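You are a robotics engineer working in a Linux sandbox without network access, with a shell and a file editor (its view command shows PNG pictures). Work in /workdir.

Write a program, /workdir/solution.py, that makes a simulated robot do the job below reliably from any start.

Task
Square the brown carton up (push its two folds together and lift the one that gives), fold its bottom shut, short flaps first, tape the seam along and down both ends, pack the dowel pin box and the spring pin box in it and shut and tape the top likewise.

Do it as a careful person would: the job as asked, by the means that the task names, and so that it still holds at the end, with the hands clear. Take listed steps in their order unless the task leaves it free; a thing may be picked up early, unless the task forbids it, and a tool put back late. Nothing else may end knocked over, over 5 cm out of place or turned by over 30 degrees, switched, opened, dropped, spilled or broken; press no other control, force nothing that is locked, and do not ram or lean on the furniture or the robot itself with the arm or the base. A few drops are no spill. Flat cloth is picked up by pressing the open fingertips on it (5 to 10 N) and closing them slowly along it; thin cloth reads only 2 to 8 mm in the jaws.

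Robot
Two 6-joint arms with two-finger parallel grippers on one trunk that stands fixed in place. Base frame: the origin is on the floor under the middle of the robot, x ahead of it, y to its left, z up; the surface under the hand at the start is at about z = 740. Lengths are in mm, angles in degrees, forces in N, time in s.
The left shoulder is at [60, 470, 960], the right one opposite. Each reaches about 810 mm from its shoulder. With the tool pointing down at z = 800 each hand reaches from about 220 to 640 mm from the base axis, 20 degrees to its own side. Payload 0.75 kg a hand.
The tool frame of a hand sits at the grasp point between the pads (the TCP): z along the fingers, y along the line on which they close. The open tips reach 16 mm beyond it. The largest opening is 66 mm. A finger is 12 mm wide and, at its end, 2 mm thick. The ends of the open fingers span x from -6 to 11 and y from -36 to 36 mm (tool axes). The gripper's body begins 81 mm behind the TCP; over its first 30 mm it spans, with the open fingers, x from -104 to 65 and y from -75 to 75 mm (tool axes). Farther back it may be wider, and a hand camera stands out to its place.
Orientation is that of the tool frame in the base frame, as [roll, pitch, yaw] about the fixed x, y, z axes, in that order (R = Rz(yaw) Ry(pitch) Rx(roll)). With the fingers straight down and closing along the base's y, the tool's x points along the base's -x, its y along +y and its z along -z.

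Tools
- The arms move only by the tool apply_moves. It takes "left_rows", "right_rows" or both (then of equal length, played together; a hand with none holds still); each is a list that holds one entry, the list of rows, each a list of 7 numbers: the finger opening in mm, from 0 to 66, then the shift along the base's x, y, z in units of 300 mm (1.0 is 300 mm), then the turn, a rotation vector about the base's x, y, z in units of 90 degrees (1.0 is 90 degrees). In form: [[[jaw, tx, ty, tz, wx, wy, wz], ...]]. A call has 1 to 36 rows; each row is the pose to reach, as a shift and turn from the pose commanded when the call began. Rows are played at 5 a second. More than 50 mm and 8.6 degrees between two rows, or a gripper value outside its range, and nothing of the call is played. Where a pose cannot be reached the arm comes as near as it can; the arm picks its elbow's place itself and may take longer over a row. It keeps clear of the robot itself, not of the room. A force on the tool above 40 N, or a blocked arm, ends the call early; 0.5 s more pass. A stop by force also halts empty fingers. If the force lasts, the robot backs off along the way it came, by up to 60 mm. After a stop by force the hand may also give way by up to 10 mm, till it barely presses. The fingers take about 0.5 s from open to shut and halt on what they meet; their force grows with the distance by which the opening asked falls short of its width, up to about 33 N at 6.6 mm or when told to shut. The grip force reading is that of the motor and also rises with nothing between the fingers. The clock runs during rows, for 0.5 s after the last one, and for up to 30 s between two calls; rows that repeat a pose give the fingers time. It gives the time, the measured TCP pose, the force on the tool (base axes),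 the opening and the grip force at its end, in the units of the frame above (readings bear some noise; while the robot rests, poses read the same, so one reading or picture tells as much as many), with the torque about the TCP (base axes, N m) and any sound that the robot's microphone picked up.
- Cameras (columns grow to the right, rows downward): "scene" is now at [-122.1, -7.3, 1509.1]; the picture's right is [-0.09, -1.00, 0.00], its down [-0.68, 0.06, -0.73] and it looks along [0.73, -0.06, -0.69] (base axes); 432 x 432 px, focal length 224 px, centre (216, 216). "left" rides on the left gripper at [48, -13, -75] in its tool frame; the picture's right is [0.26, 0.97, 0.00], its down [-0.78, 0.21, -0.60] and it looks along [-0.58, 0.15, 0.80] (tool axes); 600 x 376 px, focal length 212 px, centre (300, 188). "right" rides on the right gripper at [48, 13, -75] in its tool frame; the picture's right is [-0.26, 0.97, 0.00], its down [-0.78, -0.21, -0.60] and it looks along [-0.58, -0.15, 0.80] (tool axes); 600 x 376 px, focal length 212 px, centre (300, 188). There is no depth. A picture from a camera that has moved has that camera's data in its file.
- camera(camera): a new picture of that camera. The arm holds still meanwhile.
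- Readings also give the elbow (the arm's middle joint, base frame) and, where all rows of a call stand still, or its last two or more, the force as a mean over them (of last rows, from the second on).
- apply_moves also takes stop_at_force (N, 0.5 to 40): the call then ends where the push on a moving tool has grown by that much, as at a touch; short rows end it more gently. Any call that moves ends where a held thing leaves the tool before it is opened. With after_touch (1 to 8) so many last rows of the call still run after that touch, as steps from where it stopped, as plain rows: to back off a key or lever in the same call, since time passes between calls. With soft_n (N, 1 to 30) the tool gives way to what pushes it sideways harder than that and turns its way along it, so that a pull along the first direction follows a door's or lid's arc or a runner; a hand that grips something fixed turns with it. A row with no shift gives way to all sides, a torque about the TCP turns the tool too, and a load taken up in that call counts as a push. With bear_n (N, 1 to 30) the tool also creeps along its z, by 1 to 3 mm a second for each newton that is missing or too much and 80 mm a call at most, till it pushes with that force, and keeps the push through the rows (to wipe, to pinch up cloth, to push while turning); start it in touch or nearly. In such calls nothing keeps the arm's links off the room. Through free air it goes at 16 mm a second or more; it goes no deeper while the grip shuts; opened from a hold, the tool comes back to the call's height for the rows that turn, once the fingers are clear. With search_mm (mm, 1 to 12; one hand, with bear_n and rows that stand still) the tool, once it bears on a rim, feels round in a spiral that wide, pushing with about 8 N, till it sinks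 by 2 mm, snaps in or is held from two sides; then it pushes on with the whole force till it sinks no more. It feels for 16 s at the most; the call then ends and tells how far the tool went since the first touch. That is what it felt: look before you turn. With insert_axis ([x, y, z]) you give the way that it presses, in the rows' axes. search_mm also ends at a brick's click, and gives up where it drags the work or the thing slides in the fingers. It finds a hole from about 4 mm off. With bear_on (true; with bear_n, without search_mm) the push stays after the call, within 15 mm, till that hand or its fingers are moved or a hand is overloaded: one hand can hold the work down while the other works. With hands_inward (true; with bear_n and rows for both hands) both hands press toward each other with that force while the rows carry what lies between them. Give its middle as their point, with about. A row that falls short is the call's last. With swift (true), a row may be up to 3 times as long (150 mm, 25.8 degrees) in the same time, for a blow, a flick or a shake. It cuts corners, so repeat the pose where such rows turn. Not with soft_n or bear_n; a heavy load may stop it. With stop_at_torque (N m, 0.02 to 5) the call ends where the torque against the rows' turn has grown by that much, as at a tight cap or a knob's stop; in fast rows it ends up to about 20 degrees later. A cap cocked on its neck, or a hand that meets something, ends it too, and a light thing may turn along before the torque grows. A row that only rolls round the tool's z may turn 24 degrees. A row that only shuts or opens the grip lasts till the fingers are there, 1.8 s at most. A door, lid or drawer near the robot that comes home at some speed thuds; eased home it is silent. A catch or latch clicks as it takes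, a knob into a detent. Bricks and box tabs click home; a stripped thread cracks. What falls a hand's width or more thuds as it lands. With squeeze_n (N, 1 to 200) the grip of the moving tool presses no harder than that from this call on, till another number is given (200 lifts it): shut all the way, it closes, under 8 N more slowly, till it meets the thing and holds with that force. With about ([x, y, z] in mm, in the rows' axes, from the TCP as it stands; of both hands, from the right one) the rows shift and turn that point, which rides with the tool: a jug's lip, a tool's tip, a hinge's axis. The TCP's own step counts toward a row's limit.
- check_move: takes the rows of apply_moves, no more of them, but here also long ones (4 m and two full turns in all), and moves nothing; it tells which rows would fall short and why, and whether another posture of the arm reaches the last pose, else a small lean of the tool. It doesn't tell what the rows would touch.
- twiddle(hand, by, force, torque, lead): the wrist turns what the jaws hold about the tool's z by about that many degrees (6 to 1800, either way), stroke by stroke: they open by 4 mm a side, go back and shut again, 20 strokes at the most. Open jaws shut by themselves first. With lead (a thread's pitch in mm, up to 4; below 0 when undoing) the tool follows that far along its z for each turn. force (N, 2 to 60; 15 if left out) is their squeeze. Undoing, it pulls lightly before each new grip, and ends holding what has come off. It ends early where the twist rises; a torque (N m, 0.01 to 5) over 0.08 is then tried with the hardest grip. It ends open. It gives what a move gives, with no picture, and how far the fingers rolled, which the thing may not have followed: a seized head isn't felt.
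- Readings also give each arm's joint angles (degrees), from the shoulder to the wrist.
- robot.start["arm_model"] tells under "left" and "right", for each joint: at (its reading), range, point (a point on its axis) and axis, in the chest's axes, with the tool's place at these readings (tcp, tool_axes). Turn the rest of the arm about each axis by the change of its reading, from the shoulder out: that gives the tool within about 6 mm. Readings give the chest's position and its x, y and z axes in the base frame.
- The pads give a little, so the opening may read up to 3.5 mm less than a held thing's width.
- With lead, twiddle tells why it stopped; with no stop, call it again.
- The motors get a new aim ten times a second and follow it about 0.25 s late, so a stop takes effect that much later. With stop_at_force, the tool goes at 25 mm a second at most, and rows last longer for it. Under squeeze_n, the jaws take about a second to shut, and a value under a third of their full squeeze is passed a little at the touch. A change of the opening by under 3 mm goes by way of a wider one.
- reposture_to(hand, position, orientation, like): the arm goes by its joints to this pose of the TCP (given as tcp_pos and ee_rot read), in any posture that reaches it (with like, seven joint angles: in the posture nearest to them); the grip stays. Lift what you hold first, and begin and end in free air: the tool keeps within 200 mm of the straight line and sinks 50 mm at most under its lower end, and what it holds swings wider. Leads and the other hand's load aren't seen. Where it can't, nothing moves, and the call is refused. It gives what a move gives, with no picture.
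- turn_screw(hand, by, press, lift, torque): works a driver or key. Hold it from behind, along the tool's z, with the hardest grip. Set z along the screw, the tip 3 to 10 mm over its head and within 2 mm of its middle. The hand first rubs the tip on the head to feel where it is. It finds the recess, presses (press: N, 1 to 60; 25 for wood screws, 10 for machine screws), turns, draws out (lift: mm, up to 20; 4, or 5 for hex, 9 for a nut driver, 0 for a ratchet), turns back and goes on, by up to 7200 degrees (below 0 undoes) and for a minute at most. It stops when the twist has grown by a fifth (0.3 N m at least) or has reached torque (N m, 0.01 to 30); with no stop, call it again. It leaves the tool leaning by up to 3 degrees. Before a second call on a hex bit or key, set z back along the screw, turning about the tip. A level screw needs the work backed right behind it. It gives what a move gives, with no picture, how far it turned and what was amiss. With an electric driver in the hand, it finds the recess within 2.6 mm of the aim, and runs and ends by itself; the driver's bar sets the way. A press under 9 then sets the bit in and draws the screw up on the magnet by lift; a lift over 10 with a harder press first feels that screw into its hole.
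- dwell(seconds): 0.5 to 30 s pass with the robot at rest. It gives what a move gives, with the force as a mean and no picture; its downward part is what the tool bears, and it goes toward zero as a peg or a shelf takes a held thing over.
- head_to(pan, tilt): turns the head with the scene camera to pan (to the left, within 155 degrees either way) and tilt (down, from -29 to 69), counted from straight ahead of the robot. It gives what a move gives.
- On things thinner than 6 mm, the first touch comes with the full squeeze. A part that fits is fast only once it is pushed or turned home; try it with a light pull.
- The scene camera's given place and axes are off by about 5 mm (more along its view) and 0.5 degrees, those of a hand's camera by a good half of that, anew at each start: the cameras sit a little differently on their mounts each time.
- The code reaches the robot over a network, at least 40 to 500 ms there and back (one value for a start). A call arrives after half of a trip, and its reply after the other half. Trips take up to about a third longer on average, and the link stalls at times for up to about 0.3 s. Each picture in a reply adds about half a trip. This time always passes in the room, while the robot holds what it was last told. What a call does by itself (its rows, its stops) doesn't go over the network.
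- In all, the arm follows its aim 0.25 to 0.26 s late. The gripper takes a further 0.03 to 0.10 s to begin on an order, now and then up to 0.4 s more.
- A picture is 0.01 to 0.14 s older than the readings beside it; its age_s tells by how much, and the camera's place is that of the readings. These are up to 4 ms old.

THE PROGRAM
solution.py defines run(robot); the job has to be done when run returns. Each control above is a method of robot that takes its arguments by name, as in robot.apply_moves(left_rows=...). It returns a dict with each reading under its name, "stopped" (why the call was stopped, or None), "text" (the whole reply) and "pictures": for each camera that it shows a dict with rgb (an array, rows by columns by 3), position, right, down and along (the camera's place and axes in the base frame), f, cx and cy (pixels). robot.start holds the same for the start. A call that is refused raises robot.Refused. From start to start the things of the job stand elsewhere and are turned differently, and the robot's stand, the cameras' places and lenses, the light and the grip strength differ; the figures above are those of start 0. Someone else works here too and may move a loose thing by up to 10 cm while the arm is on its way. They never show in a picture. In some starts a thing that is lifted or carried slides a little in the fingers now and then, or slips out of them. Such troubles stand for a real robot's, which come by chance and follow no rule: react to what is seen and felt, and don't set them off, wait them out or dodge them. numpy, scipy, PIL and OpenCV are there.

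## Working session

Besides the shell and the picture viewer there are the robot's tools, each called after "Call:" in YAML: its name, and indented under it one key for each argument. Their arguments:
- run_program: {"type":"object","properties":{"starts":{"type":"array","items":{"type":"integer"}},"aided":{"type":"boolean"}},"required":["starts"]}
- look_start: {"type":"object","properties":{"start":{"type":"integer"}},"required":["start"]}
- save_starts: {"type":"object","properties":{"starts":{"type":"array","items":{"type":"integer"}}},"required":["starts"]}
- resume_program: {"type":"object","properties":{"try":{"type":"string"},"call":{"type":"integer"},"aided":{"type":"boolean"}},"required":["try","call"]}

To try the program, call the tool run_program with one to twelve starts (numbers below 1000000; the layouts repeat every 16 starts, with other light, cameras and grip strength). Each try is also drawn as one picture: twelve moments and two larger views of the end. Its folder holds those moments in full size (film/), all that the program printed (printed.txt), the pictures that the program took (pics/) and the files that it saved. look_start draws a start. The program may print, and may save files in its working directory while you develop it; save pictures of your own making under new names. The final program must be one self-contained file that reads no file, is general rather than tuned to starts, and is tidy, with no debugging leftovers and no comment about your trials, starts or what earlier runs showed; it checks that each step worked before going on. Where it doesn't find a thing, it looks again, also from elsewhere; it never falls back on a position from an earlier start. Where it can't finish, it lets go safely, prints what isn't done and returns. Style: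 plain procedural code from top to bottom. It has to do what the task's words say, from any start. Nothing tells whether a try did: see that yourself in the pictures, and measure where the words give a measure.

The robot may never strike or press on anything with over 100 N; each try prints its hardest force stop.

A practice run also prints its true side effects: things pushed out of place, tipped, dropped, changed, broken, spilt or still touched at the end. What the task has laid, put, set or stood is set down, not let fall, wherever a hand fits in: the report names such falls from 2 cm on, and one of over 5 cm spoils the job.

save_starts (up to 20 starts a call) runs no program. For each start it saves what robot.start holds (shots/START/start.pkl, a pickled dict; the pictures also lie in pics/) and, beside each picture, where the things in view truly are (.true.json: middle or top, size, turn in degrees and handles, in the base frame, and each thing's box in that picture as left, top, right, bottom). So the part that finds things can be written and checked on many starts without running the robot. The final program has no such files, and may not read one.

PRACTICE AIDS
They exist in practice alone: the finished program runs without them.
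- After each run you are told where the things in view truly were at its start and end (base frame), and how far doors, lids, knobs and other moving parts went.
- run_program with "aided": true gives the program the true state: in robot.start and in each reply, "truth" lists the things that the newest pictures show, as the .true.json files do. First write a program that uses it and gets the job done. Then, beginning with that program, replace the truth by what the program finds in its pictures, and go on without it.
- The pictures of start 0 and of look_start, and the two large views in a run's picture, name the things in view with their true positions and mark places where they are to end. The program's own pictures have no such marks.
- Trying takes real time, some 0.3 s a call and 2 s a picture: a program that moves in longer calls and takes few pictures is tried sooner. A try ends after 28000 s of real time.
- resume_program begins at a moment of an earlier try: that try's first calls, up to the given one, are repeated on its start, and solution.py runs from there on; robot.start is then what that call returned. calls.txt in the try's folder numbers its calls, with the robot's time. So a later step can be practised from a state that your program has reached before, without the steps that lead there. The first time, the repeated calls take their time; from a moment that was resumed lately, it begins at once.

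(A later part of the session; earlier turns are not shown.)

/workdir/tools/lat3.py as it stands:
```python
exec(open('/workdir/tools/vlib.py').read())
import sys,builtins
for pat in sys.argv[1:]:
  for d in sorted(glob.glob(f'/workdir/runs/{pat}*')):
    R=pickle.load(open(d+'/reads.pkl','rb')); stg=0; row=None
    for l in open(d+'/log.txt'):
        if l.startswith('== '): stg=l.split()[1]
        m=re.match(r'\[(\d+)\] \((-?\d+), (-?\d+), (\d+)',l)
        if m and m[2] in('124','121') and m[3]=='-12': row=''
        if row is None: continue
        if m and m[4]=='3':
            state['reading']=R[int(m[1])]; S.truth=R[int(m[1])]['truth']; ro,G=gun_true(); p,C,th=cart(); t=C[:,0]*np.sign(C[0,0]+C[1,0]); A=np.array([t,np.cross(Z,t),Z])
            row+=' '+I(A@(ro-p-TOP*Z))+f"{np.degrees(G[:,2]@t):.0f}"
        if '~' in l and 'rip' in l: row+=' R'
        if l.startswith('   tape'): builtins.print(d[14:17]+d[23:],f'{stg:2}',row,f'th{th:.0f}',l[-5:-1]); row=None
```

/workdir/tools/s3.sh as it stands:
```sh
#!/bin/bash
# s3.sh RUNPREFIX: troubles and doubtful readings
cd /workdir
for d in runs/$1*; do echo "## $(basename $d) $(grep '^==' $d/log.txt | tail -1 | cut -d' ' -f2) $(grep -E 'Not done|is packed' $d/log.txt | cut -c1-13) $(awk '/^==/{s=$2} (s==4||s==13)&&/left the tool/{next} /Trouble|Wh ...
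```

Call:
run_program:
  starts: [258,259,261,264,275,279]
  aided: true

```text
start 258: the program ran to its end; ended at 1381 s after 662 calls; force stops 0; side effects: none; picture: runs/101_start258/film.png
truly, at the start (base frame, mm): brown carton middle [350.0, 57.0, 742.0], turned -98.0 degrees; dowel pin box middle [594.0, 161.0, 757.0], turned 121.0 degrees; brown carton inside top [306.0, 63.0, 813.0], turned -98.0 degrees; spring pin box middle [483.0, -173.0, 757.0], turned 66.0 degrees; brown carton back wall middle [331.0, -82.0, 751.0], turned to 178.0 degrees (shut 90.0, open 0.0); brown carton back top flap middle [416.0, -94.0, 751.0], turned to 0.0 degrees (shut 90.0, open 0.0); brown carton back bottom flap middle [245.0, -70.0, 751.0], turned to 0.0 degrees (shut 90.0, open 0.0); brown carton left wall middle [354.0, 87.0, 748.0], turned to 2.0 degrees (shut 90.0, open 0.0); red tape gun middle [415.0, 339.0, 769.0], turned 2.0 degrees; brown carton left bottom flap middle [273.0, 98.0, 748.0], turned to 0.0 degrees (shut 90.0, open 0.0); brown carton left top flap middle [436.0, 75.0, 748.0], turned to 0.0 degrees (shut 90.0, open 0.0); brown carton front top flap middle [436.0, 45.0, 742.0], turned to 0.0 degrees (shut 90.0, open 0.0); brown carton front bottom flap middle [265.0, 69.0, 742.0], turned to 0.0 degrees (shut 90.0, open 0.0)
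truly, at the end (base frame, mm): brown carton middle [381.0, -47.0, 792.0], turned -137.0 degrees; brown carton left top flap middle [379.0, 48.0, 839.0], turned to 90.0 degrees (shut 90.0, open 0.0); brown carton back top flap middle [302.0, 28.0, 843.0], turned to 90.0 degrees (shut 90.0, open 0.0); brown carton front top flap middle [356.0, -21.0, 843.0], turned to 90.4 degrees (shut 90.0, open 0.0); brown carton right top flap middle [280.0, -41.0, 838.0], turned to 92.2 degrees (shut 90.0, open 0.0); brown carton left wall middle [404.0, 73.0, 792.0], turned to 87.3 degrees (shut 90.0, open 0.0); brown carton back wall middle [278.0, 54.0, 792.0], turned to 92.7 degrees (shut 90.0, open 0.0); brown carton right wall middle [255.0, -66.0, 792.0], turned to 87.3 degrees (shut 90.0, open 0.0); red tape gun middle [412.0, 346.0, 769.0], turned 1.0 degrees
truly, parts that move: brown carton back wall turns from 90 (shut) to 0 (open) degrees: 178 at the start, 49.1 to 178 on the way, 92.7 at the end; brown carton back top flap turns from 90 (shut) to 0 (open) degrees: 0 at the start, -97 to 90.4 on the way, 90 at the end; brown carton back bottom flap turns from 90 (shut) to 0 (open) degrees: 0 at the start, -9 to 90.4 on the way, 90 at the end; brown carton left wall turns from 90 (shut) to 0 (open) degrees: 2 at the start, 2 to 130.9 on the way, 87.3 at the end; brown carton left bottom flap turns from 90 (shut) to 0 (open) degrees: 0 at the start, 0 to 158.6 on the way, 89.7 at the end; brown carton left top flap turns from 90 (shut) to 0 (open) degrees: 0 at the start, -34.2 to 144.1 on the way, 90 at the end; brown carton front top flap turns from 90 (shut) to 0 (open) degrees: 0 at the start, -35 to 90.4 on the way, 90.4 at the end; brown carton front bottom flap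 turns from 90 (shut) to 0 (open) degrees: 0 at the start, 0 to 90.4 on the way, 90 at the end

start 259: the program ran to its end; ended at 1424 s after 750 calls; force stops 0; side effects: none; picture: runs/101_start259/film.png
truly, at the start (base frame, mm): dowel pin box middle [632.0, 224.0, 757.0], turned 175.0 degrees; brown carton inside top [360.0, 221.0, 813.0], turned -61.0 degrees; spring pin box middle [548.0, -24.0, 757.0], turned 112.0 degrees; brown carton back bottom flap middle [391.0, 79.0, 751.0], turned to 0.0 degrees (shut 90.0, open 0.0); brown carton left wall middle [384.0, 269.0, 748.0], turned to 2.0 degrees (shut 90.0, open 0.0); brown carton left bottom flap middle [312.0, 229.0, 748.0], turned to 0.0 degrees (shut 90.0, open 0.0); brown carton back wall middle [467.0, 121.0, 751.0], turned to 178.0 degrees (shut 90.0, open 0.0); brown carton front bottom flap middle [323.0, 201.0, 742.0], turned to 0.0 degrees (shut 90.0, open 0.0); red tape gun middle [410.0, 440.0, 769.0], turned 2.0 degrees; brown carton left top flap middle [456.0, 310.0, 748.0], turned to 0.0 degrees (shut 90.0, open 0.0); brown carton front top flap middle [474.0, 285.0, 742.0], turned to 0.0 degrees (shut 90.0, open 0.0); brown carton back top flap middle [542.0, 163.0, 751.0], turned to 0.0 degrees (shut 90.0, open 0.0); bronze bush middle [502.0, -336.0, 757.0], turned 90.0 degrees; feed roller middle [502.0, -392.0, 759.0], turned 90.0 degrees
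truly, at the end (base frame, mm): brown carton middle [380.0, -32.0, 792.0], turned -131.0 degrees; brown carton left top flap middle [368.0, 62.0, 839.0], turned to 90.2 degrees (shut 90.0, open 0.0); brown carton right top flap middle [279.0, -36.0, 839.0], turned to 90.2 degrees (shut 90.0, open 0.0); brown carton back top flap middle [294.0, 35.0, 843.0], turned to 90.0 degrees (shut 90.0, open 0.0); brown carton front top flap middle [353.0, -8.0, 843.0], turned to 90.4 degrees (shut 90.0, open 0.0); brown carton left wall middle [390.0, 90.0, 792.0], turned to 87.6 degrees (shut 90.0, open 0.0); brown carton right wall middle [257.0, -64.0, 792.0], turned to 87.6 degrees (shut 90.0, open 0.0); brown carton back wall middle [267.0, 58.0, 792.0], turned to 92.4 degrees (shut 90.0, open 0.0)
truly, parts that move: brown carton back bottom flap turns from 90 (shut) to 0 (open) degrees: 0 at the start, -7.8 to 90.5 on the way, 90 at the end; brown carton left wall turns from 90 (shut) to 0 (open) degrees: 2 at the start, 2 to 135 on the way, 87.6 at the end; brown carton left bottom flap turns from 90 (shut) to 0 (open) degrees: 0 at the start, 0 to 158.8 on the way, 89.7 at the end; brown carton back wall turns from 90 (shut) to 0 (open) degrees: 178 at the start, 45 to 178 on the way, 92.4 at the end; brown carton front bottom flap turns from 90 (shut) to 0 (open) degrees: 0 at the start, 0 to 90.5 on the way, 90 at the end; brown carton left top flap turns from 90 (shut) to 0 (open) degrees: 0 at the start, -39 to 158.2 on the way, 90.2 at the end; brown carton front top flap turns from 90 (shut) to 0 (open) degrees: 0 at the start, -35.1 to 90.4 on the way, 90.4 at the end; brown carton back top flap turns from 90 (shut) to 0 (open) degrees: 0 at the start, -95.9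 to 90.4 on the way, 90 at the end

start 261: the program ran to its end; ended at 1295 s after 701 calls; force stops 0; side effects: none; picture: runs/101_start261/film.png
truly, at the start (base frame, mm): dowel pin box middle [586.0, 10.0, 757.0], turned -95.0 degrees; brown carton inside top [332.0, 60.0, 813.0], turned -90.0 degrees; spring pin box middle [627.0, -136.0, 757.0], turned 40.0 degrees; red tape gun middle [415.0, 239.0, 769.0], turned 2.0 degrees; brown carton left wall middle [376.0, 90.0, 748.0], turned to 2.0 degrees (shut 90.0, open 0.0); brown carton left top flap middle [459.0, 90.0, 748.0], turned to 0.0 degrees (shut 90.0, open 0.0); brown carton left bottom flap middle [294.0, 90.0, 748.0], turned to 0.0 degrees (shut 90.0, open 0.0); brown carton front top flap middle [463.0, 60.0, 742.0], turned to 0.0 degrees (shut 90.0, open 0.0); brown carton front bottom flap middle [290.0, 60.0, 742.0], turned to 0.0 degrees (shut 90.0, open 0.0); bronze bush middle [502.0, -648.0, 757.0], turned 90.0 degrees; brown carton back wall middle [376.0, -80.0, 751.0], turned to 178.0 degrees (shut 90.0, open 0.0); feed roller middle [502.0, -592.0, 759.0], turned 90.0 degrees; brown carton back top flap middle [463.0, -80.0, 751.0], turned to 0.0 degrees (shut 90.0, open 0.0); brown carton back bottom flap middle [290.0, -80.0, 751.0], turned to 0.0 degrees (shut 90.0, open 0.0); short sleeve middle [562.0, -648.0, 763.0], turned 90.0 degrees; feed unit base middle [562.0, -790.0, 803.0], turned -90.0 degrees
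truly, at the end (base frame, mm): brown carton middle [382.0, -36.0, 792.0], turned -131.0 degrees; brown carton left top flap middle [370.0, 58.0, 839.0], turned to 90.0 degrees (shut 90.0, open 0.0); brown carton right top flap middle [281.0, -39.0, 838.0], turned to 92.3 degrees (shut 90.0, open 0.0); brown carton back top flap middle [296.0, 31.0, 843.0], turned to 90.0 degrees (shut 90.0, open 0.0); brown carton front top flap middle [355.0, -12.0, 843.0], turned to 90.4 degrees (shut 90.0, open 0.0); brown carton left wall middle [393.0, 86.0, 792.0], turned to 87.3 degrees (shut 90.0, open 0.0); brown carton right wall middle [258.0, -67.0, 792.0], turned to 87.3 degrees (shut 90.0, open 0.0); brown carton back wall middle [270.0, 54.0, 792.0], turned to 92.7 degrees (shut 90.0, open 0.0); red tape gun middle [410.0, 246.0, 769.0], turned 0.0 degrees
truly, parts that move: brown carton left wall turns from 90 (shut) to 0 (open) degrees: 2 at the start, 2 to 135 on the way, 87.3 at the end; brown carton left top flap turns from 90 (shut) to 0 (open) degrees: 0 at the start, -33.7 to 144.2 on the way, 90 at the end; brown carton left bottom flap turns from 90 (shut) to 0 (open) degrees: 0 at the start, 0 to 161.4 on the way, 89.7 at the end; brown carton front top flap turns from 90 (shut) to 0 (open) degrees: 0 at the start, -35.1 to 90.4 on the way, 90.4 at the end; brown carton front bottom flap turns from 90 (shut) to 0 (open) degrees: 0 at the start, 0 to 90.5 on the way, 90 at the end; brown carton back wall turns from 90 (shut) to 0 (open) degrees: 178 at the start, 45 to 178 on the way, 92.7 at the end; brown carton back top flap turns from 90 (shut) to 0 (open) degrees: 0 at the start, -97.2 to 90.4 on the way, 90 at the end; brown carton back bottom flap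 turns from 90 (shut) to 0 (open) degrees: 0 at the start, -6.3 to 90.5 on the way, 90 at the end

start 264: the program ran to its end; ended at 1204 s after 675 calls; force stops 0; side effects: none; picture: runs/101_start264/film.png
truly, at the start (base frame, mm): dowel pin box middle [594.0, 82.0, 757.0], turned -163.0 degrees; brown carton inside top [328.0, -14.0, 813.0], turned -80.0 degrees; spring pin box middle [585.0, -167.0, 757.0], turned -99.0 degrees; bronze bush middle [502.0, -648.0, 757.0], turned 90.0 degrees; feed roller middle [502.0, -592.0, 759.0], turned 90.0 degrees; short sleeve middle [562.0, -648.0, 763.0], turned 90.0 degrees; feed unit base middle [562.0, -790.0, 803.0], turned -90.0 degrees; feed roller middle [562.0, -592.0, 759.0], turned 90.0 degrees; short sleeve middle [562.0, -932.0, 763.0], turned 90.0 degrees; feed roller middle [502.0, -988.0, 759.0], turned 90.0 degrees; toothed pulley middle [622.0, -648.0, 755.0], turned 90.0 degrees; kitting board middle [592.0, -592.0, 756.0], turned -90.0 degrees; roller shaft middle [682.0, -648.0, 815.0], turned 90.0 degrees; feed roller middle [562.0, -988.0, 759.0], turned 90.0 degrees; toothed pulley middle [622.0, -932.0, 755.0], turned 90.0 degrees; top plate middle [682.0, -790.0, 745.0], turned -90.0 degrees
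truly, at the end (base frame, mm): brown carton middle [369.0, -38.0, 792.0], turned -137.0 degrees; brown carton left top flap middle [368.0, 57.0, 839.0], turned to 90.2 degrees (shut 90.0, open 0.0); brown carton back top flap middle [291.0, 37.0, 843.0], turned to 90.0 degrees (shut 90.0, open 0.0); brown carton front top flap middle [345.0, -11.0, 843.0], turned to 90.4 degrees (shut 90.0, open 0.0); brown carton right top flap middle [269.0, -31.0, 837.0], turned to 93.1 degrees (shut 90.0, open 0.0); brown carton left wall middle [393.0, 82.0, 792.0], turned to 87.3 degrees (shut 90.0, open 0.0); brown carton back wall middle [267.0, 64.0, 792.0], turned to 92.7 degrees (shut 90.0, open 0.0); red tape gun middle [436.0, 250.0, 769.0], turned -1.0 degrees; brown carton right wall middle [243.0, -56.0, 792.0], turned to 87.3 degrees (shut 90.0, open 0.0)
truly, parts that move: brown carton back wall turns from 90 (shut) to 0 (open) degrees: 178 at the start, 45 to 178 on the way, 92.7 at the end; brown carton back bottom flap turns from 90 (shut) to 0 (open) degrees: 0 at the start, -6.7 to 90.5 on the way, 90 at the end; brown carton back top flap turns from 90 (shut) to 0 (open) degrees: 0 at the start, -114 to 90.5 on the way, 90 at the end; brown carton left wall turns from 90 (shut) to 0 (open) degrees: 2 at the start, 2 to 135 on the way, 87.3 at the end; brown carton left bottom flap turns from 90 (shut) to 0 (open) degrees: 0 at the start, 0 to 164.9 on the way, 89.7 at the end; brown carton left top flap turns from 90 (shut) to 0 (open) degrees: 0 at the start, -37.5 to 144.3 on the way, 90.2 at the end; brown carton front bottom flap turns from 90 (shut) to 0 (open) degrees: 0 at the start, 0 to 90.6 on the way, 90 at the end; brown carton right bottom flap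 turns from 90 (shut) to 0 (open) degrees: 0 at the start, 0 to 162.5 on the way, 89.7 at the end

start 275: the program ran to its end; ended at 1397 s after 747 calls; force stops 0; side effects: none; picture: runs/101_start275/film.png
truly, at the start (base frame, mm): dowel pin box middle [632.0, 224.0, 757.0], turned 175.0 degrees; brown carton inside top [359.0, 222.0, 813.0], turned -61.0 degrees; spring pin box middle [548.0, -23.0, 757.0], turned 112.0 degrees; feed unit base middle [562.0, -590.0, 803.0], turned -90.0 degrees; short sleeve middle [562.0, -732.0, 763.0], turned 90.0 degrees; red tape gun middle [410.0, 440.0, 769.0], turned 2.0 degrees; feed roller middle [502.0, -788.0, 759.0], turned 90.0 degrees; brown carton left top flap middle [456.0, 310.0, 748.0], turned to 0.0 degrees (shut 90.0, open 0.0); feed roller middle [502.0, -392.0, 759.0], turned 90.0 degrees; brown carton left wall middle [384.0, 270.0, 748.0], turned to 2.0 degrees (shut 90.0, open 0.0); brown carton front top flap middle [474.0, 285.0, 742.0], turned to 0.0 degrees (shut 90.0, open 0.0); feed roller middle [562.0, -788.0, 759.0], turned 90.0 degrees; toothed pulley middle [622.0, -732.0, 755.0], turned 90.0 degrees; brown carton left bottom flap middle [312.0, 230.0, 748.0], turned to 0.0 degrees (shut 90.0, open 0.0); feed roller middle [562.0, -392.0, 759.0], turned 90.0 degrees; toothed pulley middle [622.0, -448.0, 755.0], turned 90.0 degrees
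truly, at the end (base frame, mm): brown carton middle [380.0, -33.0, 792.0], turned -130.0 degrees; brown carton left top flap middle [367.0, 61.0, 839.0], turned to 90.8 degrees (shut 90.0, open 0.0); brown carton right top flap middle [279.0, -39.0, 837.0], turned to 93.7 degrees (shut 90.0, open 0.0); brown carton back top flap middle [293.0, 32.0, 843.0], turned to 90.1 degrees (shut 90.0, open 0.0); brown carton front top flap middle [353.0, -10.0, 843.0], turned to 90.4 degrees (shut 90.0, open 0.0); brown carton left wall middle [388.0, 89.0, 792.0], turned to 87.2 degrees (shut 90.0, open 0.0); brown carton right wall middle [257.0, -67.0, 792.0], turned to 87.2 degrees (shut 90.0, open 0.0); brown carton back wall middle [266.0, 55.0, 792.0], turned to 92.8 degrees (shut 90.0, open 0.0)
truly, parts that move: brown carton left top flap turns from 90 (shut) to 0 (open) degrees: 0 at the start, -38 to 167.3 on the way, 90.8 at the end; brown carton left wall turns from 90 (shut) to 0 (open) degrees: 2 at the start, 2 to 135 on the way, 87.2 at the end; brown carton front top flap turns from 90 (shut) to 0 (open) degrees: 0 at the start, -35 to 90.4 on the way, 90.4 at the end; brown carton left bottom flap turns from 90 (shut) to 0 (open) degrees: 0 at the start, 0 to 161.9 on the way, 89.7 at the end; brown carton front bottom flap turns from 90 (shut) to 0 (open) degrees: 0 at the start, 0 to 90.4 on the way, 90 at the end; brown carton back top flap turns from 90 (shut) to 0 (open) degrees: 0 at the start, -97.4 to 90.4 on the way, 90.1 at the end; brown carton back wall turns from 90 (shut) to 0 (open) degrees: 178 at the start, 45 to 178 on the way, 92.8 at the end; brown carton back bottom flap turns from 90 (shut) to 0 (open) degrees: 0 at the start, -6.1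 to 90.5 on the way, 90 at the end

start 279: the program ran to its end; ended at 1302 s after 695 calls; force stops 0; side effects: none; picture: runs/101_start279/film.png
truly, at the start (base frame, mm): dowel pin box middle [618.0, 151.0, 757.0], turned 77.0 degrees; brown carton inside top [273.0, 100.0, 813.0], turned -91.0 degrees; spring pin box middle [618.0, -65.0, 757.0], turned -155.0 degrees; brown carton back wall middle [315.0, -40.0, 751.0], turned to 178.0 degrees (shut 90.0, open 0.0); brown carton back top flap middle [402.0, -42.0, 751.0], turned to 0.0 degrees (shut 90.0, open 0.0); brown carton back bottom flap middle [229.0, -39.0, 751.0], turned to 0.0 degrees (shut 90.0, open 0.0); brown carton left wall middle [318.0, 130.0, 748.0], turned to 2.0 degrees (shut 90.0, open 0.0); brown carton left top flap middle [401.0, 128.0, 748.0], turned to 0.0 degrees (shut 90.0, open 0.0); red tape gun middle [415.0, 339.0, 769.0], turned 2.0 degrees; brown carton front top flap middle [404.0, 98.0, 742.0], turned to 0.0 degrees (shut 90.0, open 0.0); brown carton left bottom flap middle [236.0, 131.0, 748.0], turned to 0.0 degrees (shut 90.0, open 0.0)
truly, at the end (base frame, mm): brown carton middle [373.0, -50.0, 792.0], turned -137.0 degrees; brown carton left top flap middle [371.0, 45.0, 837.0], turned to 93.6 degrees (shut 90.0, open 0.0); brown carton back top flap middle [295.0, 25.0, 843.0], turned to 90.0 degrees (shut 90.0, open 0.0); brown carton front top flap middle [349.0, -24.0, 843.0], turned to 90.4 degrees (shut 90.0, open 0.0); brown carton right top flap middle [272.0, -44.0, 838.0], turned to 91.3 degrees (shut 90.0, open 0.0); brown carton left wall middle [396.0, 70.0, 792.0], turned to 87.3 degrees (shut 90.0, open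 0.0); brown carton back wall middle [270.0, 51.0, 792.0], turned to 92.7 degrees (shut 90.0, open 0.0); brown carton right wall middle [247.0, -69.0, 792.0], turned to 87.3 degrees (shut 90.0, open 0.0); red tape gun middle [425.0, 346.0, 769.0], turned 2.0 degrees
truly, parts that move: brown carton back wall turns from 90 (shut) to 0 (open) degrees: 178 at the start, 45 to 178 on the way, 92.7 at the end; brown carton back top flap turns from 90 (shut) to 0 (open) degrees: 0 at the start, -97 to 90.4 on the way, 90 at the end; brown carton back bottom flap turns from 90 (shut) to 0 (open) degrees: 0 at the start, -4.6 to 90.4 on the way, 90 at the end; brown carton left wall turns from 90 (shut) to 0 (open) degrees: 2 at the start, 2 to 135 on the way, 87.3 at the end; brown carton left top flap turns from 90 (shut) to 0 (open) degrees: 0 at the start, -38.5 to 160.4 on the way, 93.6 at the end; brown carton front top flap turns from 90 (shut) to 0 (open) degrees: 0 at the start, -35.8 to 90.4 on the way, 90.4 at the end; brown carton left bottom flap turns from 90 (shut) to 0 (open) degrees: 0 at the start, 0 to 160.6 on the way, 89.7 at the end; brown carton right bottom flap turns from 90 (shut) to 0 (open) degrees: 0 at the start, 0 to 161 on the way, 89.7 at the end
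```

```bash
cd /workdir; tools/s3.sh 101 900; python tools/lat3.py 101; wc -l exp/*.py; cat tools/b.sh
```

```text
## 101_start258 16 The carton is 0: cal left 0.74 [-3.5 1.3 -2.9 -0.1];0: cal right 0.23 [13.2 -7. 12.8 -6.3];0: cal right 0.6 [ 8.2 -1. 12.1 -2.1];6:T 0 0.41 0.62;11: in (-21,8,-11) [(197,-270)757, (-19,10)763];12: in (39,2,-11) [(42,8)764, (-20,10)763];15:T 0 0.36 0.60;
## 101_start259 16 The carton is 0: cal right 0.76 [ 4.4 -5.1 3.7 -4.4];0: cal right 0.58 [ 8.7 -3.5 10.7 -4.5];2: news 11;6:T 0 0.10 0.73;11: in (23,-20,-11) [(21,5)763, (-37,-222)757];12: in (-39,2,-11) [(22,5)763, (-42,5)764];15:T 0 0.11 0.70;
## 101_start261 16 The carton is 6:T 0 0.55 0.56;11: news 27;11: news 27;11: in (-21,2,-11) [(28,-265)757, (-24,5)763];12: in (37,-16,-11) [(39,5)764, (-25,4)763];15:T 0 0.56 0.69;
## 101_start264 16 The carton is 6:T 0 0.77 0.54;11: news 20;11: news 23;11: in (-24,-3,-11) [(116,-259)757, (-27,1)764];12: in (38,-21,-11) [(38,0)764, (-27,1)764];15:T 0 0.79 0.70;
## 101_start275 16 The carton is 6:T 0 0.61 0.62;11: in (23,2,-11) [(23,4)763, (-40,-221)757];12: news 18;12: in (-33,1,-11) [(25,5)763, (-35,5)764];15:T 0 0.73 0.60;
## 101_start279 16 The carton is 0: cal right 0.79 [ 2. -1.8 1.3 -0.6];6:T 0 0.58 0.73;11:! what the hand came for has beend;11: at pack_box take_box call 443;11: in (28,-19,-11) [(27,6)764, (-29,-298)757];12: in (-32,-13,-11) [(27,5)764, (-35,-7)764];15:T 0 0.60 0.79;
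101258 6   (120,-4,-18)-9 R (118,-8,-20)-9 R (118,-11,-49)-9 th87 0.62
101258 15  (117,2,-12)-7 R (117,0,-14)-8 (116,1,-16)-7 R (116,0,-44)-7 th87 0.60
101259 6   (121,2,-11)-7 R (117,1,-17)-8 R (118,-2,-42)-8 th87 0.73
101259 15  (117,9,-18)-5 R (116,6,-21)-5 R (115,8,-47)-3 R th88 0.70
101261 6   (115,-7,0)-8 (113,-8,5)-8 (110,-4,7)-6 (113,-4,1)-5 R th87 0.56
101261 15  (118,1,-14)-7 R (117,-3,-19)-8 R (116,-3,-44)-7 R th87 0.69
101264 6   (118,2,-8)-7 R (117,-3,-11)-6 R (117,-7,-40)-6 R th87 0.54
101264 15  (115,3,1)-6 R (111,1,4)-6 (110,5,6)-5 (111,4,3)-4 R th87 0.70
101275 6   (121,4,-12)-5 R (116,0,-16)-3 R (116,-2,-44)-2 th87 0.62
101275 15  (116,4,-12)-5 R (116,0,-18)-6 (115,4,-18)-5 R (116,4,-47)-5 R th87 0.60
101279 6   (122,-6,-18)-7 R (117,-9,-20)-8 R (118,-10,-47)-7 th87 0.73
101279 15  (117,1,-11)-5 R (116,-1,-14)-5 (116,0,-15)-5 R (116,1,-41)-5 th87 0.79
    16 exp/c1.py
    14 exp/c2.py
     8 exp/c3.py
   358 exp/core.py
   355 exp/core_old.py
    83 exp/dev.py
    50 exp/dev2.py
    19 exp/e1.py
    22 exp/e10.py
    15 exp/e11.py
     9 exp/e12.py
    11 exp/e13.py
    24 exp/e14.py
    26 exp/e15.py
    13 exp/e16.py
    11 exp/e17.py
     8 exp/e18.py
    29 exp/e19.py
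    17 exp/e2.py
     6 exp/e20.py
    16 exp/e21.py
    13 exp/e22.py
     8 exp/e23.py
    14 exp/e24.py
    17 exp/e25.py
    33 exp/e26.py
    35 exp/e27.py
     6 exp/e28.py
     2 exp/e29.py
    27 exp/e3.py
    11 exp/e30.py
    30 exp/e4.py
    21 exp/e5.py
    14 exp/e6.py
    32 exp/e7.py
    18 exp/e8.py
    17 exp/e9.py
   452 exp/flow.py
   395 exp/flow_C.py
   446 exp/flow_D.py
   448 exp/flow_E.py
   845 exp/job.py
   648 exp/job_A.py
   701 exp/job_B.py
   751 exp/job_C.py
   814 exp/job_D.py
   830 exp/job_E.py
   226 exp/job_old.py
    67 exp/kin.py
    89 exp/lib0.py
    78 exp/lib1.py
    55 exp/m1.py
   422 exp/see.py
   370 exp/see_B.py
   402 exp/see_D.py
   410 exp/see_E.py
    55 exp/steps.py
    33 exp/x1.py
    24 exp/x2.py
    22 exp/x3.py
  9991 total
#!/bin/bash
# build: b.sh [STOP [try call]]
cd /workdir
if [ -n "$2" ]; then R="('$2',$3)"; else R=None; fi
(cat exp/core.py; echo "RESUME=$R; STOP=${1:-99}"; cat exp/dev.py exp/steps.py exp/job.py exp/see.py exp/flow.py exp/dev2.py) > solution.py
python -m py_compile solution.py
```

```bash
cd /workdir; cat exp/core.py
```

```text
import re
from contextlib import suppress
from itertools import product

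import numpy as np
import cv2
from scipy.ndimage import map_coordinates
from scipy.optimize import least_squares
from scipy.spatial.transform import Rotation

X, Y, Z = np.eye(3)
HANDS = ("left", "right")
SIDE = {"left": 1, "right": -1}
SHOULDER = {h: np.array([60.0, 470 * SIDE[h], 960]) for h in HANDS}
LIMITS = np.array([[-172, 172], [-102, 68], [18, 175], [-172, 172], [-103, 124], [-172, 172]], float)
TOOL = np.array([[0, 0, 1], [0, 1, 0], [-1, 0, 0]], float)
SAG = np.array([0, 2.85, 1.05, 4.5, 1.3, 0])
FRICTION = np.array([0.15, 0.25, 0.36, 0.2, 0.27, 0.26])
FRICTION_LOAD = np.array([0, 1.6, 0.47, 0.6, 0, 0])
GIVE = np.array([0.26, 0.19, 0.2, 0.65, 0.54, 4])
LOAD_BEND = np.array([0, 0, 0, 17.5, 16, 0])
NO_LOAD = 0, np.zeros(3)

state = {"picture shift": np.zeros(2), "heard": ""}
arms = {h: {"load": NO_LOAD, "zero": np.zeros(6)} for h in HANDS}


class Trouble(Exception):
    """A step could not be done."""


def vec(*v):
    return np.array(v, float)


def unit(v):
    return np.asarray(v, float) / np.linalg.norm(v)


def turn(axis, degrees):
    return Rotation.from_rotvec(unit(axis) * np.radians(degrees)).as_matrix()


def rotvec(R):
    return Rotation.from_matrix(R).as_rotvec()


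def matrix(w):
    return Rotation.from_rotvec(w).as_matrix()


def angle(R):
    return np.degrees(np.linalg.norm(rotvec(R)))


def sin(d):
    return np.sin(np.radians(d))


def cos(d):
    return np.cos(np.radians(d))


def heading(d):
    return vec(cos(d), sin(d), 0)


def bearing(v):
    return np.degrees(np.arctan2(v[1], v[0]))


def wrap(d, period=360):
    return (d + period / 2) % period - period / 2


def frame(z, y):
    z = unit(z)
    y = unit(y - z * (y @ z))
    return np.column_stack([np.cross(y, z), y, z])


def rx(d):
    return np.array([[1, 0, 0], [0, cos(d), -sin(d)], [0, sin(d), cos(d)]])


def ry(d):
    return np.array([[cos(d), 0, sin(d)], [0, 1, 0], [-sin(d), 0, cos(d)]])


def rz(d):
    return np.array([[cos(d), -sin(d), 0], [sin(d), cos(d), 0], [0, 0, 1]])


# ---------------------------------------------------------------- arms

def links(hand, q, as_read=False):
    """TCP, tool axes, and each joint's axis and a point on it: where they truly are, or where the robot reads them."""
    s = SIDE[hand]
    q = q if as_read else q + arms[hand]["zero"]
    shoulder = SHOULDER[hand]
    upper = rz(-s * q[0]) @ ry(q[1])
    elbow = shoulder + upper @ [60, 0, 300]
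    fore = upper @ ry(q[2] - 90)
    wrist = elbow + 300 * fore[:, 0]
    rolled = fore @ rx(-s * q[3])
    end = rolled @ ry(q[4]) @ rx(-s * q[5])
    axes = np.array([-s * Z, upper[:, 1], upper[:, 1], -s * fore[:, 0], rolled[:, 1], -s * end[:, 0]])
    return wrist + 200 * end[:, 0], end @ TOOL, axes, np.array([shoulder, shoulder, elbow, wrist, wrist, wrist])


def solve(hand, p, R, near=None, flip=False, as_read=False):
    """Joint angles for a pose, in the posture nearest to near; None if it is too far away."""
    s = SIDE[hand]
    w = p - 200 * R[:, 2] - SHOULDER[hand]
    d, a = np.linalg.norm(w), np.hypot(60, 300)
    c1, c2 = (a * a + d * d - 9e4) / (2 * a * d), (a * a + 9e4 - d * d) / (600 * a)
    if max(abs(c1), abs(c2)) > 1:
        return None
    offset = np.degrees(np.arctan2(60, 300))
    q1 = np.degrees(np.arctan2(np.hypot(w[0], w[1]), w[2]) - np.arccos(c1)) - offset
    q2 = 180 - np.degrees(np.arccos(c2)) + offset
    M = (rz(bearing(w)) @ ry(q1 + q2 - 90)).T @ R @ TOOL.T
    q = vec(-s * bearing(w), q1, q2, -s * np.degrees(np.arctan2(M[1, 0], -M[2, 0])),
            np.degrees(np.arccos(np.clip(M[0, 0], -1, 1))), -s * np.degrees(np.arctan2(M[0, 1], M[0, 2])))
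    both = wrap(np.array([q, q * [1, 1, 1, 1, -1, 1] + [0, 0, 0, 180, 0, 180]]) - (0 if as_read else arms[hand]["zero"]))
    if near is None:
        return both[int(flip)]
    return min((near + wrap(c - near) for c in both), key=lambda c: np.abs(c - near).sum())


def slack(q):
    return -99 if q is None else np.minimum(q - LIMITS[:, 0], LIMITS[:, 1] - q).min()


def room(hand, poses, flip=False):
    """The least distance (degrees) from a joint's end, a straight wrist or a stretched elbow along a chain of poses."""
    q, least = None, 99
    for pose in poses:
        q = solve(hand, pose[0], pose[1], q, flip)
        least = min(least, slack(q))
        if q is None:
            break
        least = min(least, (-q[4] if flip else q[4]) - 5, (q[2] - 24) / 4)
    return least


def call(name, **args):
    reply = getattr(state["robot"], name)(**args)
    if "left_tcp_pos" in reply:
        state["reading"] = reply
    state["heard"] += str(reply.get("heard", ""))
    return reply


def reading(hand, name):
    return np.array(state["reading"][hand + "_" + name], float)


def pose_of(hand):
    return reading(hand, "tcp_pos"), Rotation.from_euler("xyz", reading(hand, "ee_rot"), degrees=True).as_matrix()


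def levers(hand, q, point, force=-Z):
    """The torque (N m) that a force at a point of the tool has about each joint."""
    p, R, axes, points = links(hand, q)
    return np.einsum("ij,ij->i", np.cross(p + R @ point - points, force), axes) / 1000


def joints(hand):
    """The measured joint angles, with the bend that the hand's load adds beyond the motors."""
    q = solve(hand, *pose_of(hand), reading(hand, "joint angles")[[0, 1, 3, 4, 5, 6]], as_read=True)
    mass, point = arms[hand]["load"]
    return q + mass * LOAD_BEND * levers(hand, q, point)


def felt(hand):
    return links(hand, joints(hand))[:2]


def goal_of(hand):
    return links(hand, arms[hand]["q"])[:2]


def lag(hand):
    return goal_of(hand)[0] - felt(hand)[0]


def adopt(hand):
    """Take the measured pose as both goal and command, as the robot does after a stop."""
    arms[hand].update(q=joints(hand), sent=pose_of(hand), way=np.zeros(6), bias=np.zeros(6), trim=np.zeros(3),
                      push=np.zeros(3))


def command(hand):
    """The pose to ask for so that the soft joints come to rest at the goal."""
    arm = arms[hand]
    mass, point = arm["load"]
    own, load = levers(hand, arm["q"], -100 * Z), mass * levers(hand, arm["q"], point)
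    droop = SAG * own + (9.81 * GIVE + LOAD_BEND) * load - GIVE * levers(hand, arm["q"], 16 * Z, arm["push"])
    q = arm["q"] + arm["bias"] - droop + (FRICTION + FRICTION_LOAD * np.abs(own + 0.5 * load)) * arm["way"]
    p, R = links(hand, np.clip(q, LIMITS[:, 0] - 2, LIMITS[:, 1] + 1), as_read=True)[:2]
    return p + arm["trim"], R


def between(a, b, t):
    return a[0] + (b[0] - a[0]) * t, matrix(rotvec(b[1] @ a[1].T) * t) @ a[1]


def steps(a, b, step, turn_step):
    return max(1, int(np.ceil(max(np.linalg.norm(b[0] - a[0]) / step, angle(b[1] @ a[1].T) / turn_step) - 1e-6)))


def play(plan, hold=0, pushes=None, may_stop=False, loose=False, **options):
    """Play equally long lists of joint goals; False if the robot stopped early and that was allowed.

    With loose, the rows go on when something slides out from between the fingers."""
    rows = {h: [arms[h]["sent"]] for h in plan}
    count = len(next(iter(plan.values())))
    for k in range(count):
        aims = {}
        for h in plan:
            arm = arms[h]
            if pushes and h in pushes:
                arm["push"] = arm["push"] + (pushes[h] - arm["push"]) / (count - k)
            arm["way"] = np.clip(arm["way"] + (plan[h][k] - arm["q"]) / 0.15, -1, 1)
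            arm["q"] = plan[h][k]
            aims[h] = command(h)
        n = max(steps(rows[h][-1], aims[h], 49, 8.4) for h in plan)
        for h in plan:
            last = rows[h][-1]
            rows[h] += [between(last, aims[h], (i + 1) / n) for i in range(n)]
    rows = {h: r[1:] + r[-1:] * hold for h, r in rows.items()}
    first = 0
    while first < len(next(iter(rows.values()))):
        args = {}
        for h, r in rows.items():
            p0, R0 = arms[h]["sent"]
            part = r[first:first + 36]
            args[h + "_rows"] = [[[float(arms[h]["jaw"]), *((p - p0) / 300).round(6).tolist(),
                                   *(rotvec(R @ R0.T) / (np.pi / 2)).round(6).tolist()] for p, R in part]]
            arms[h]["sent"] = part[-1]
        reply = call("apply_moves", **args, **options)
        slipped = re.search(r"row (\d+).*left the tool", reply["stopped"] or "")
        if slipped and loose:
            for h in plan:
                arms[h]["sent"] = pose_of(h)
            first += int(slipped.group(1))
        elif reply["stopped"] or "out of reach" in reply["text"]:
            for h in plan:
                adopt(h)
            if may_stop:
                return False
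            raise Trouble(reply["stopped"] or "a pose was out of reach")
        else:
            first += 36
    return True


def move(left=None, right=None, step=30, turn_step=6, hold=0, **options):
    """Straight moves through poses (position, axes); None keeps what the hand has."""
    routes = {h: r if isinstance(r, list) else [r] for h, r in zip(HANDS, (left, right)) if r is not None}
    plan = {h: [arms[h]["q"]] for h in routes}
    now = {h: goal_of(h) for h in routes}
    for k in range(max(map(len, routes.values()))):
        then = {}
        for h, r in routes.items():
            pose = (*r[min(k, len(r) - 1)], None, None)
            then[h] = tuple(now[h][i] if pose[i] is None else pose[i] for i in range(2))
        n = max(steps(now[h], then[h], step, turn_step) for h in routes)
        for h in routes:
            for i in range(n):
                q = solve(h, *between(now[h], then[h], (i + 1) / n), plan[h][-1])
                if slack(q) < 0:
                    raise Trouble(f"the {h} hand cannot reach {then[h][0].round()}")
                plan[h].append(q)
        now = then
    return play({h: p[1:] for h, p in plan.items()}, hold, **options)


def shift(left=None, right=None, **options):
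    return move(*[None if d is None else (goal_of(h)[0] + d,) for h, d in zip(HANDS, (left, right))], **options)


def posture(hand, pose, flip=False):
    q = solve(hand, *pose, flip=flip)
    if slack(q) < 0:
        raise Trouble(f"the {hand} hand cannot reach {pose[0].round()}")
    return q


def sweep(ends):
    """Go to joint angles through free air: the TCP along a line where it can, the wrist by its joints."""
    lines = {h: (goal_of(h)[0], links(h, q)[0]) for h, q in ends.items()}
    n = 1 + int(max(max(np.abs(q - arms[h]["q"]).max() / 7, np.linalg.norm(lines[h][1] - lines[h][0]) / 35)
                    for h, q in ends.items()))
    plan = {h: [] for h in ends}
    for h, (p0, p1) in lines.items():
        for t in np.arange(1, n + 1) / n:
            mixed = arms[h]["q"] + (ends[h] - arms[h]["q"]) * t
            for _ in range(3):
                tcp, _, axes, points = links(h, mixed)
                J = np.radians(np.cross(axes[:3], tcp - points[:3]).T)
                mixed[:3] += np.linalg.solve(J.T @ J + 0.3 * np.eye(3), J.T @ (p0 + (p1 - p0) * t - tcp))
                mixed = np.clip(mixed, LIMITS[:, 0], LIMITS[:, 1])
            plan[h].append(mixed)
    return play(plan)


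def swing(left=None, right=None, flip=False):
    return sweep({h: posture(h, pose, flip) for h, pose in zip(HANDS, (left, right)) if pose is not None})


def repose(hand, q, splits=3):
    """Let the robot go to joint angles by its own way, in parts if it must; this also sets its command anew."""
    arm = arms[hand]
    before = dict(arm)
    arm.update(way=np.clip((q - arm["q"]) / 0.15, -1, 1), q=q, bias=np.zeros(6), trim=np.zeros(3), push=np.zeros(3))
    p, R = arm["sent"] = command(hand)
    try:
        call("reposture_to", hand=hand, position=p.tolist(), like=np.insert(q, 2, 0).tolist(),
             orientation=Rotation.from_matrix(R).as_euler("xyz", degrees=True).tolist())
    except state["robot"].Refused as refusal:
        arm.update(before)
        if not splits:
            raise Trouble(f"the {hand} arm cannot change its posture") from refusal
        midway = (q + arm["q"]) / 2
        midway[4] = np.copysign(max(abs(midway[4]), 25), q[4])
        repose(hand, midway, splits - 1)
        repose(hand, q, splits - 1)


def settle(*hands, tolerance=2, tries=2):
    """Take out what is left between goal and reading, in free air."""
    for _ in range(tries):
        off = [h for h in hands if np.linalg.norm(lag(h)) > tolerance]
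        if not off:
            return
        for h in off:
            arm = arms[h]
            error = arm["q"] - joints(h)
            matters = np.abs(error) > [0.12, 0.12, 0.15, 0.3, 0.3, 0.5]
            arm["bias"] = arm["bias"] + 0.7 * error * matters
            arm["way"] = np.where(matters, np.sign(error), arm["way"])
        play({h: [arms[h]["q"]] for h in off})


def jaws(left=None, right=None, wait=3, **options):
    hands = [h for h, j in zip(HANDS, (left, right)) if j is not None]
    for h, j in zip(HANDS, (left, right)):
        if j is not None:
            arms[h]["jaw"] = j
    return play({h: [arms[h]["q"]] for h in hands}, wait, **options)


def press(left=None, right=None, rows=5, hold=0):
    """Let the hands push with these forces (N) where they stand, raising them row by row."""
    ends = {h: f for h, f in zip(HANDS, (left, right)) if f is not None}
    return play({h: [arms[h]["q"]] * rows for h in ends}, hold, ends)
```

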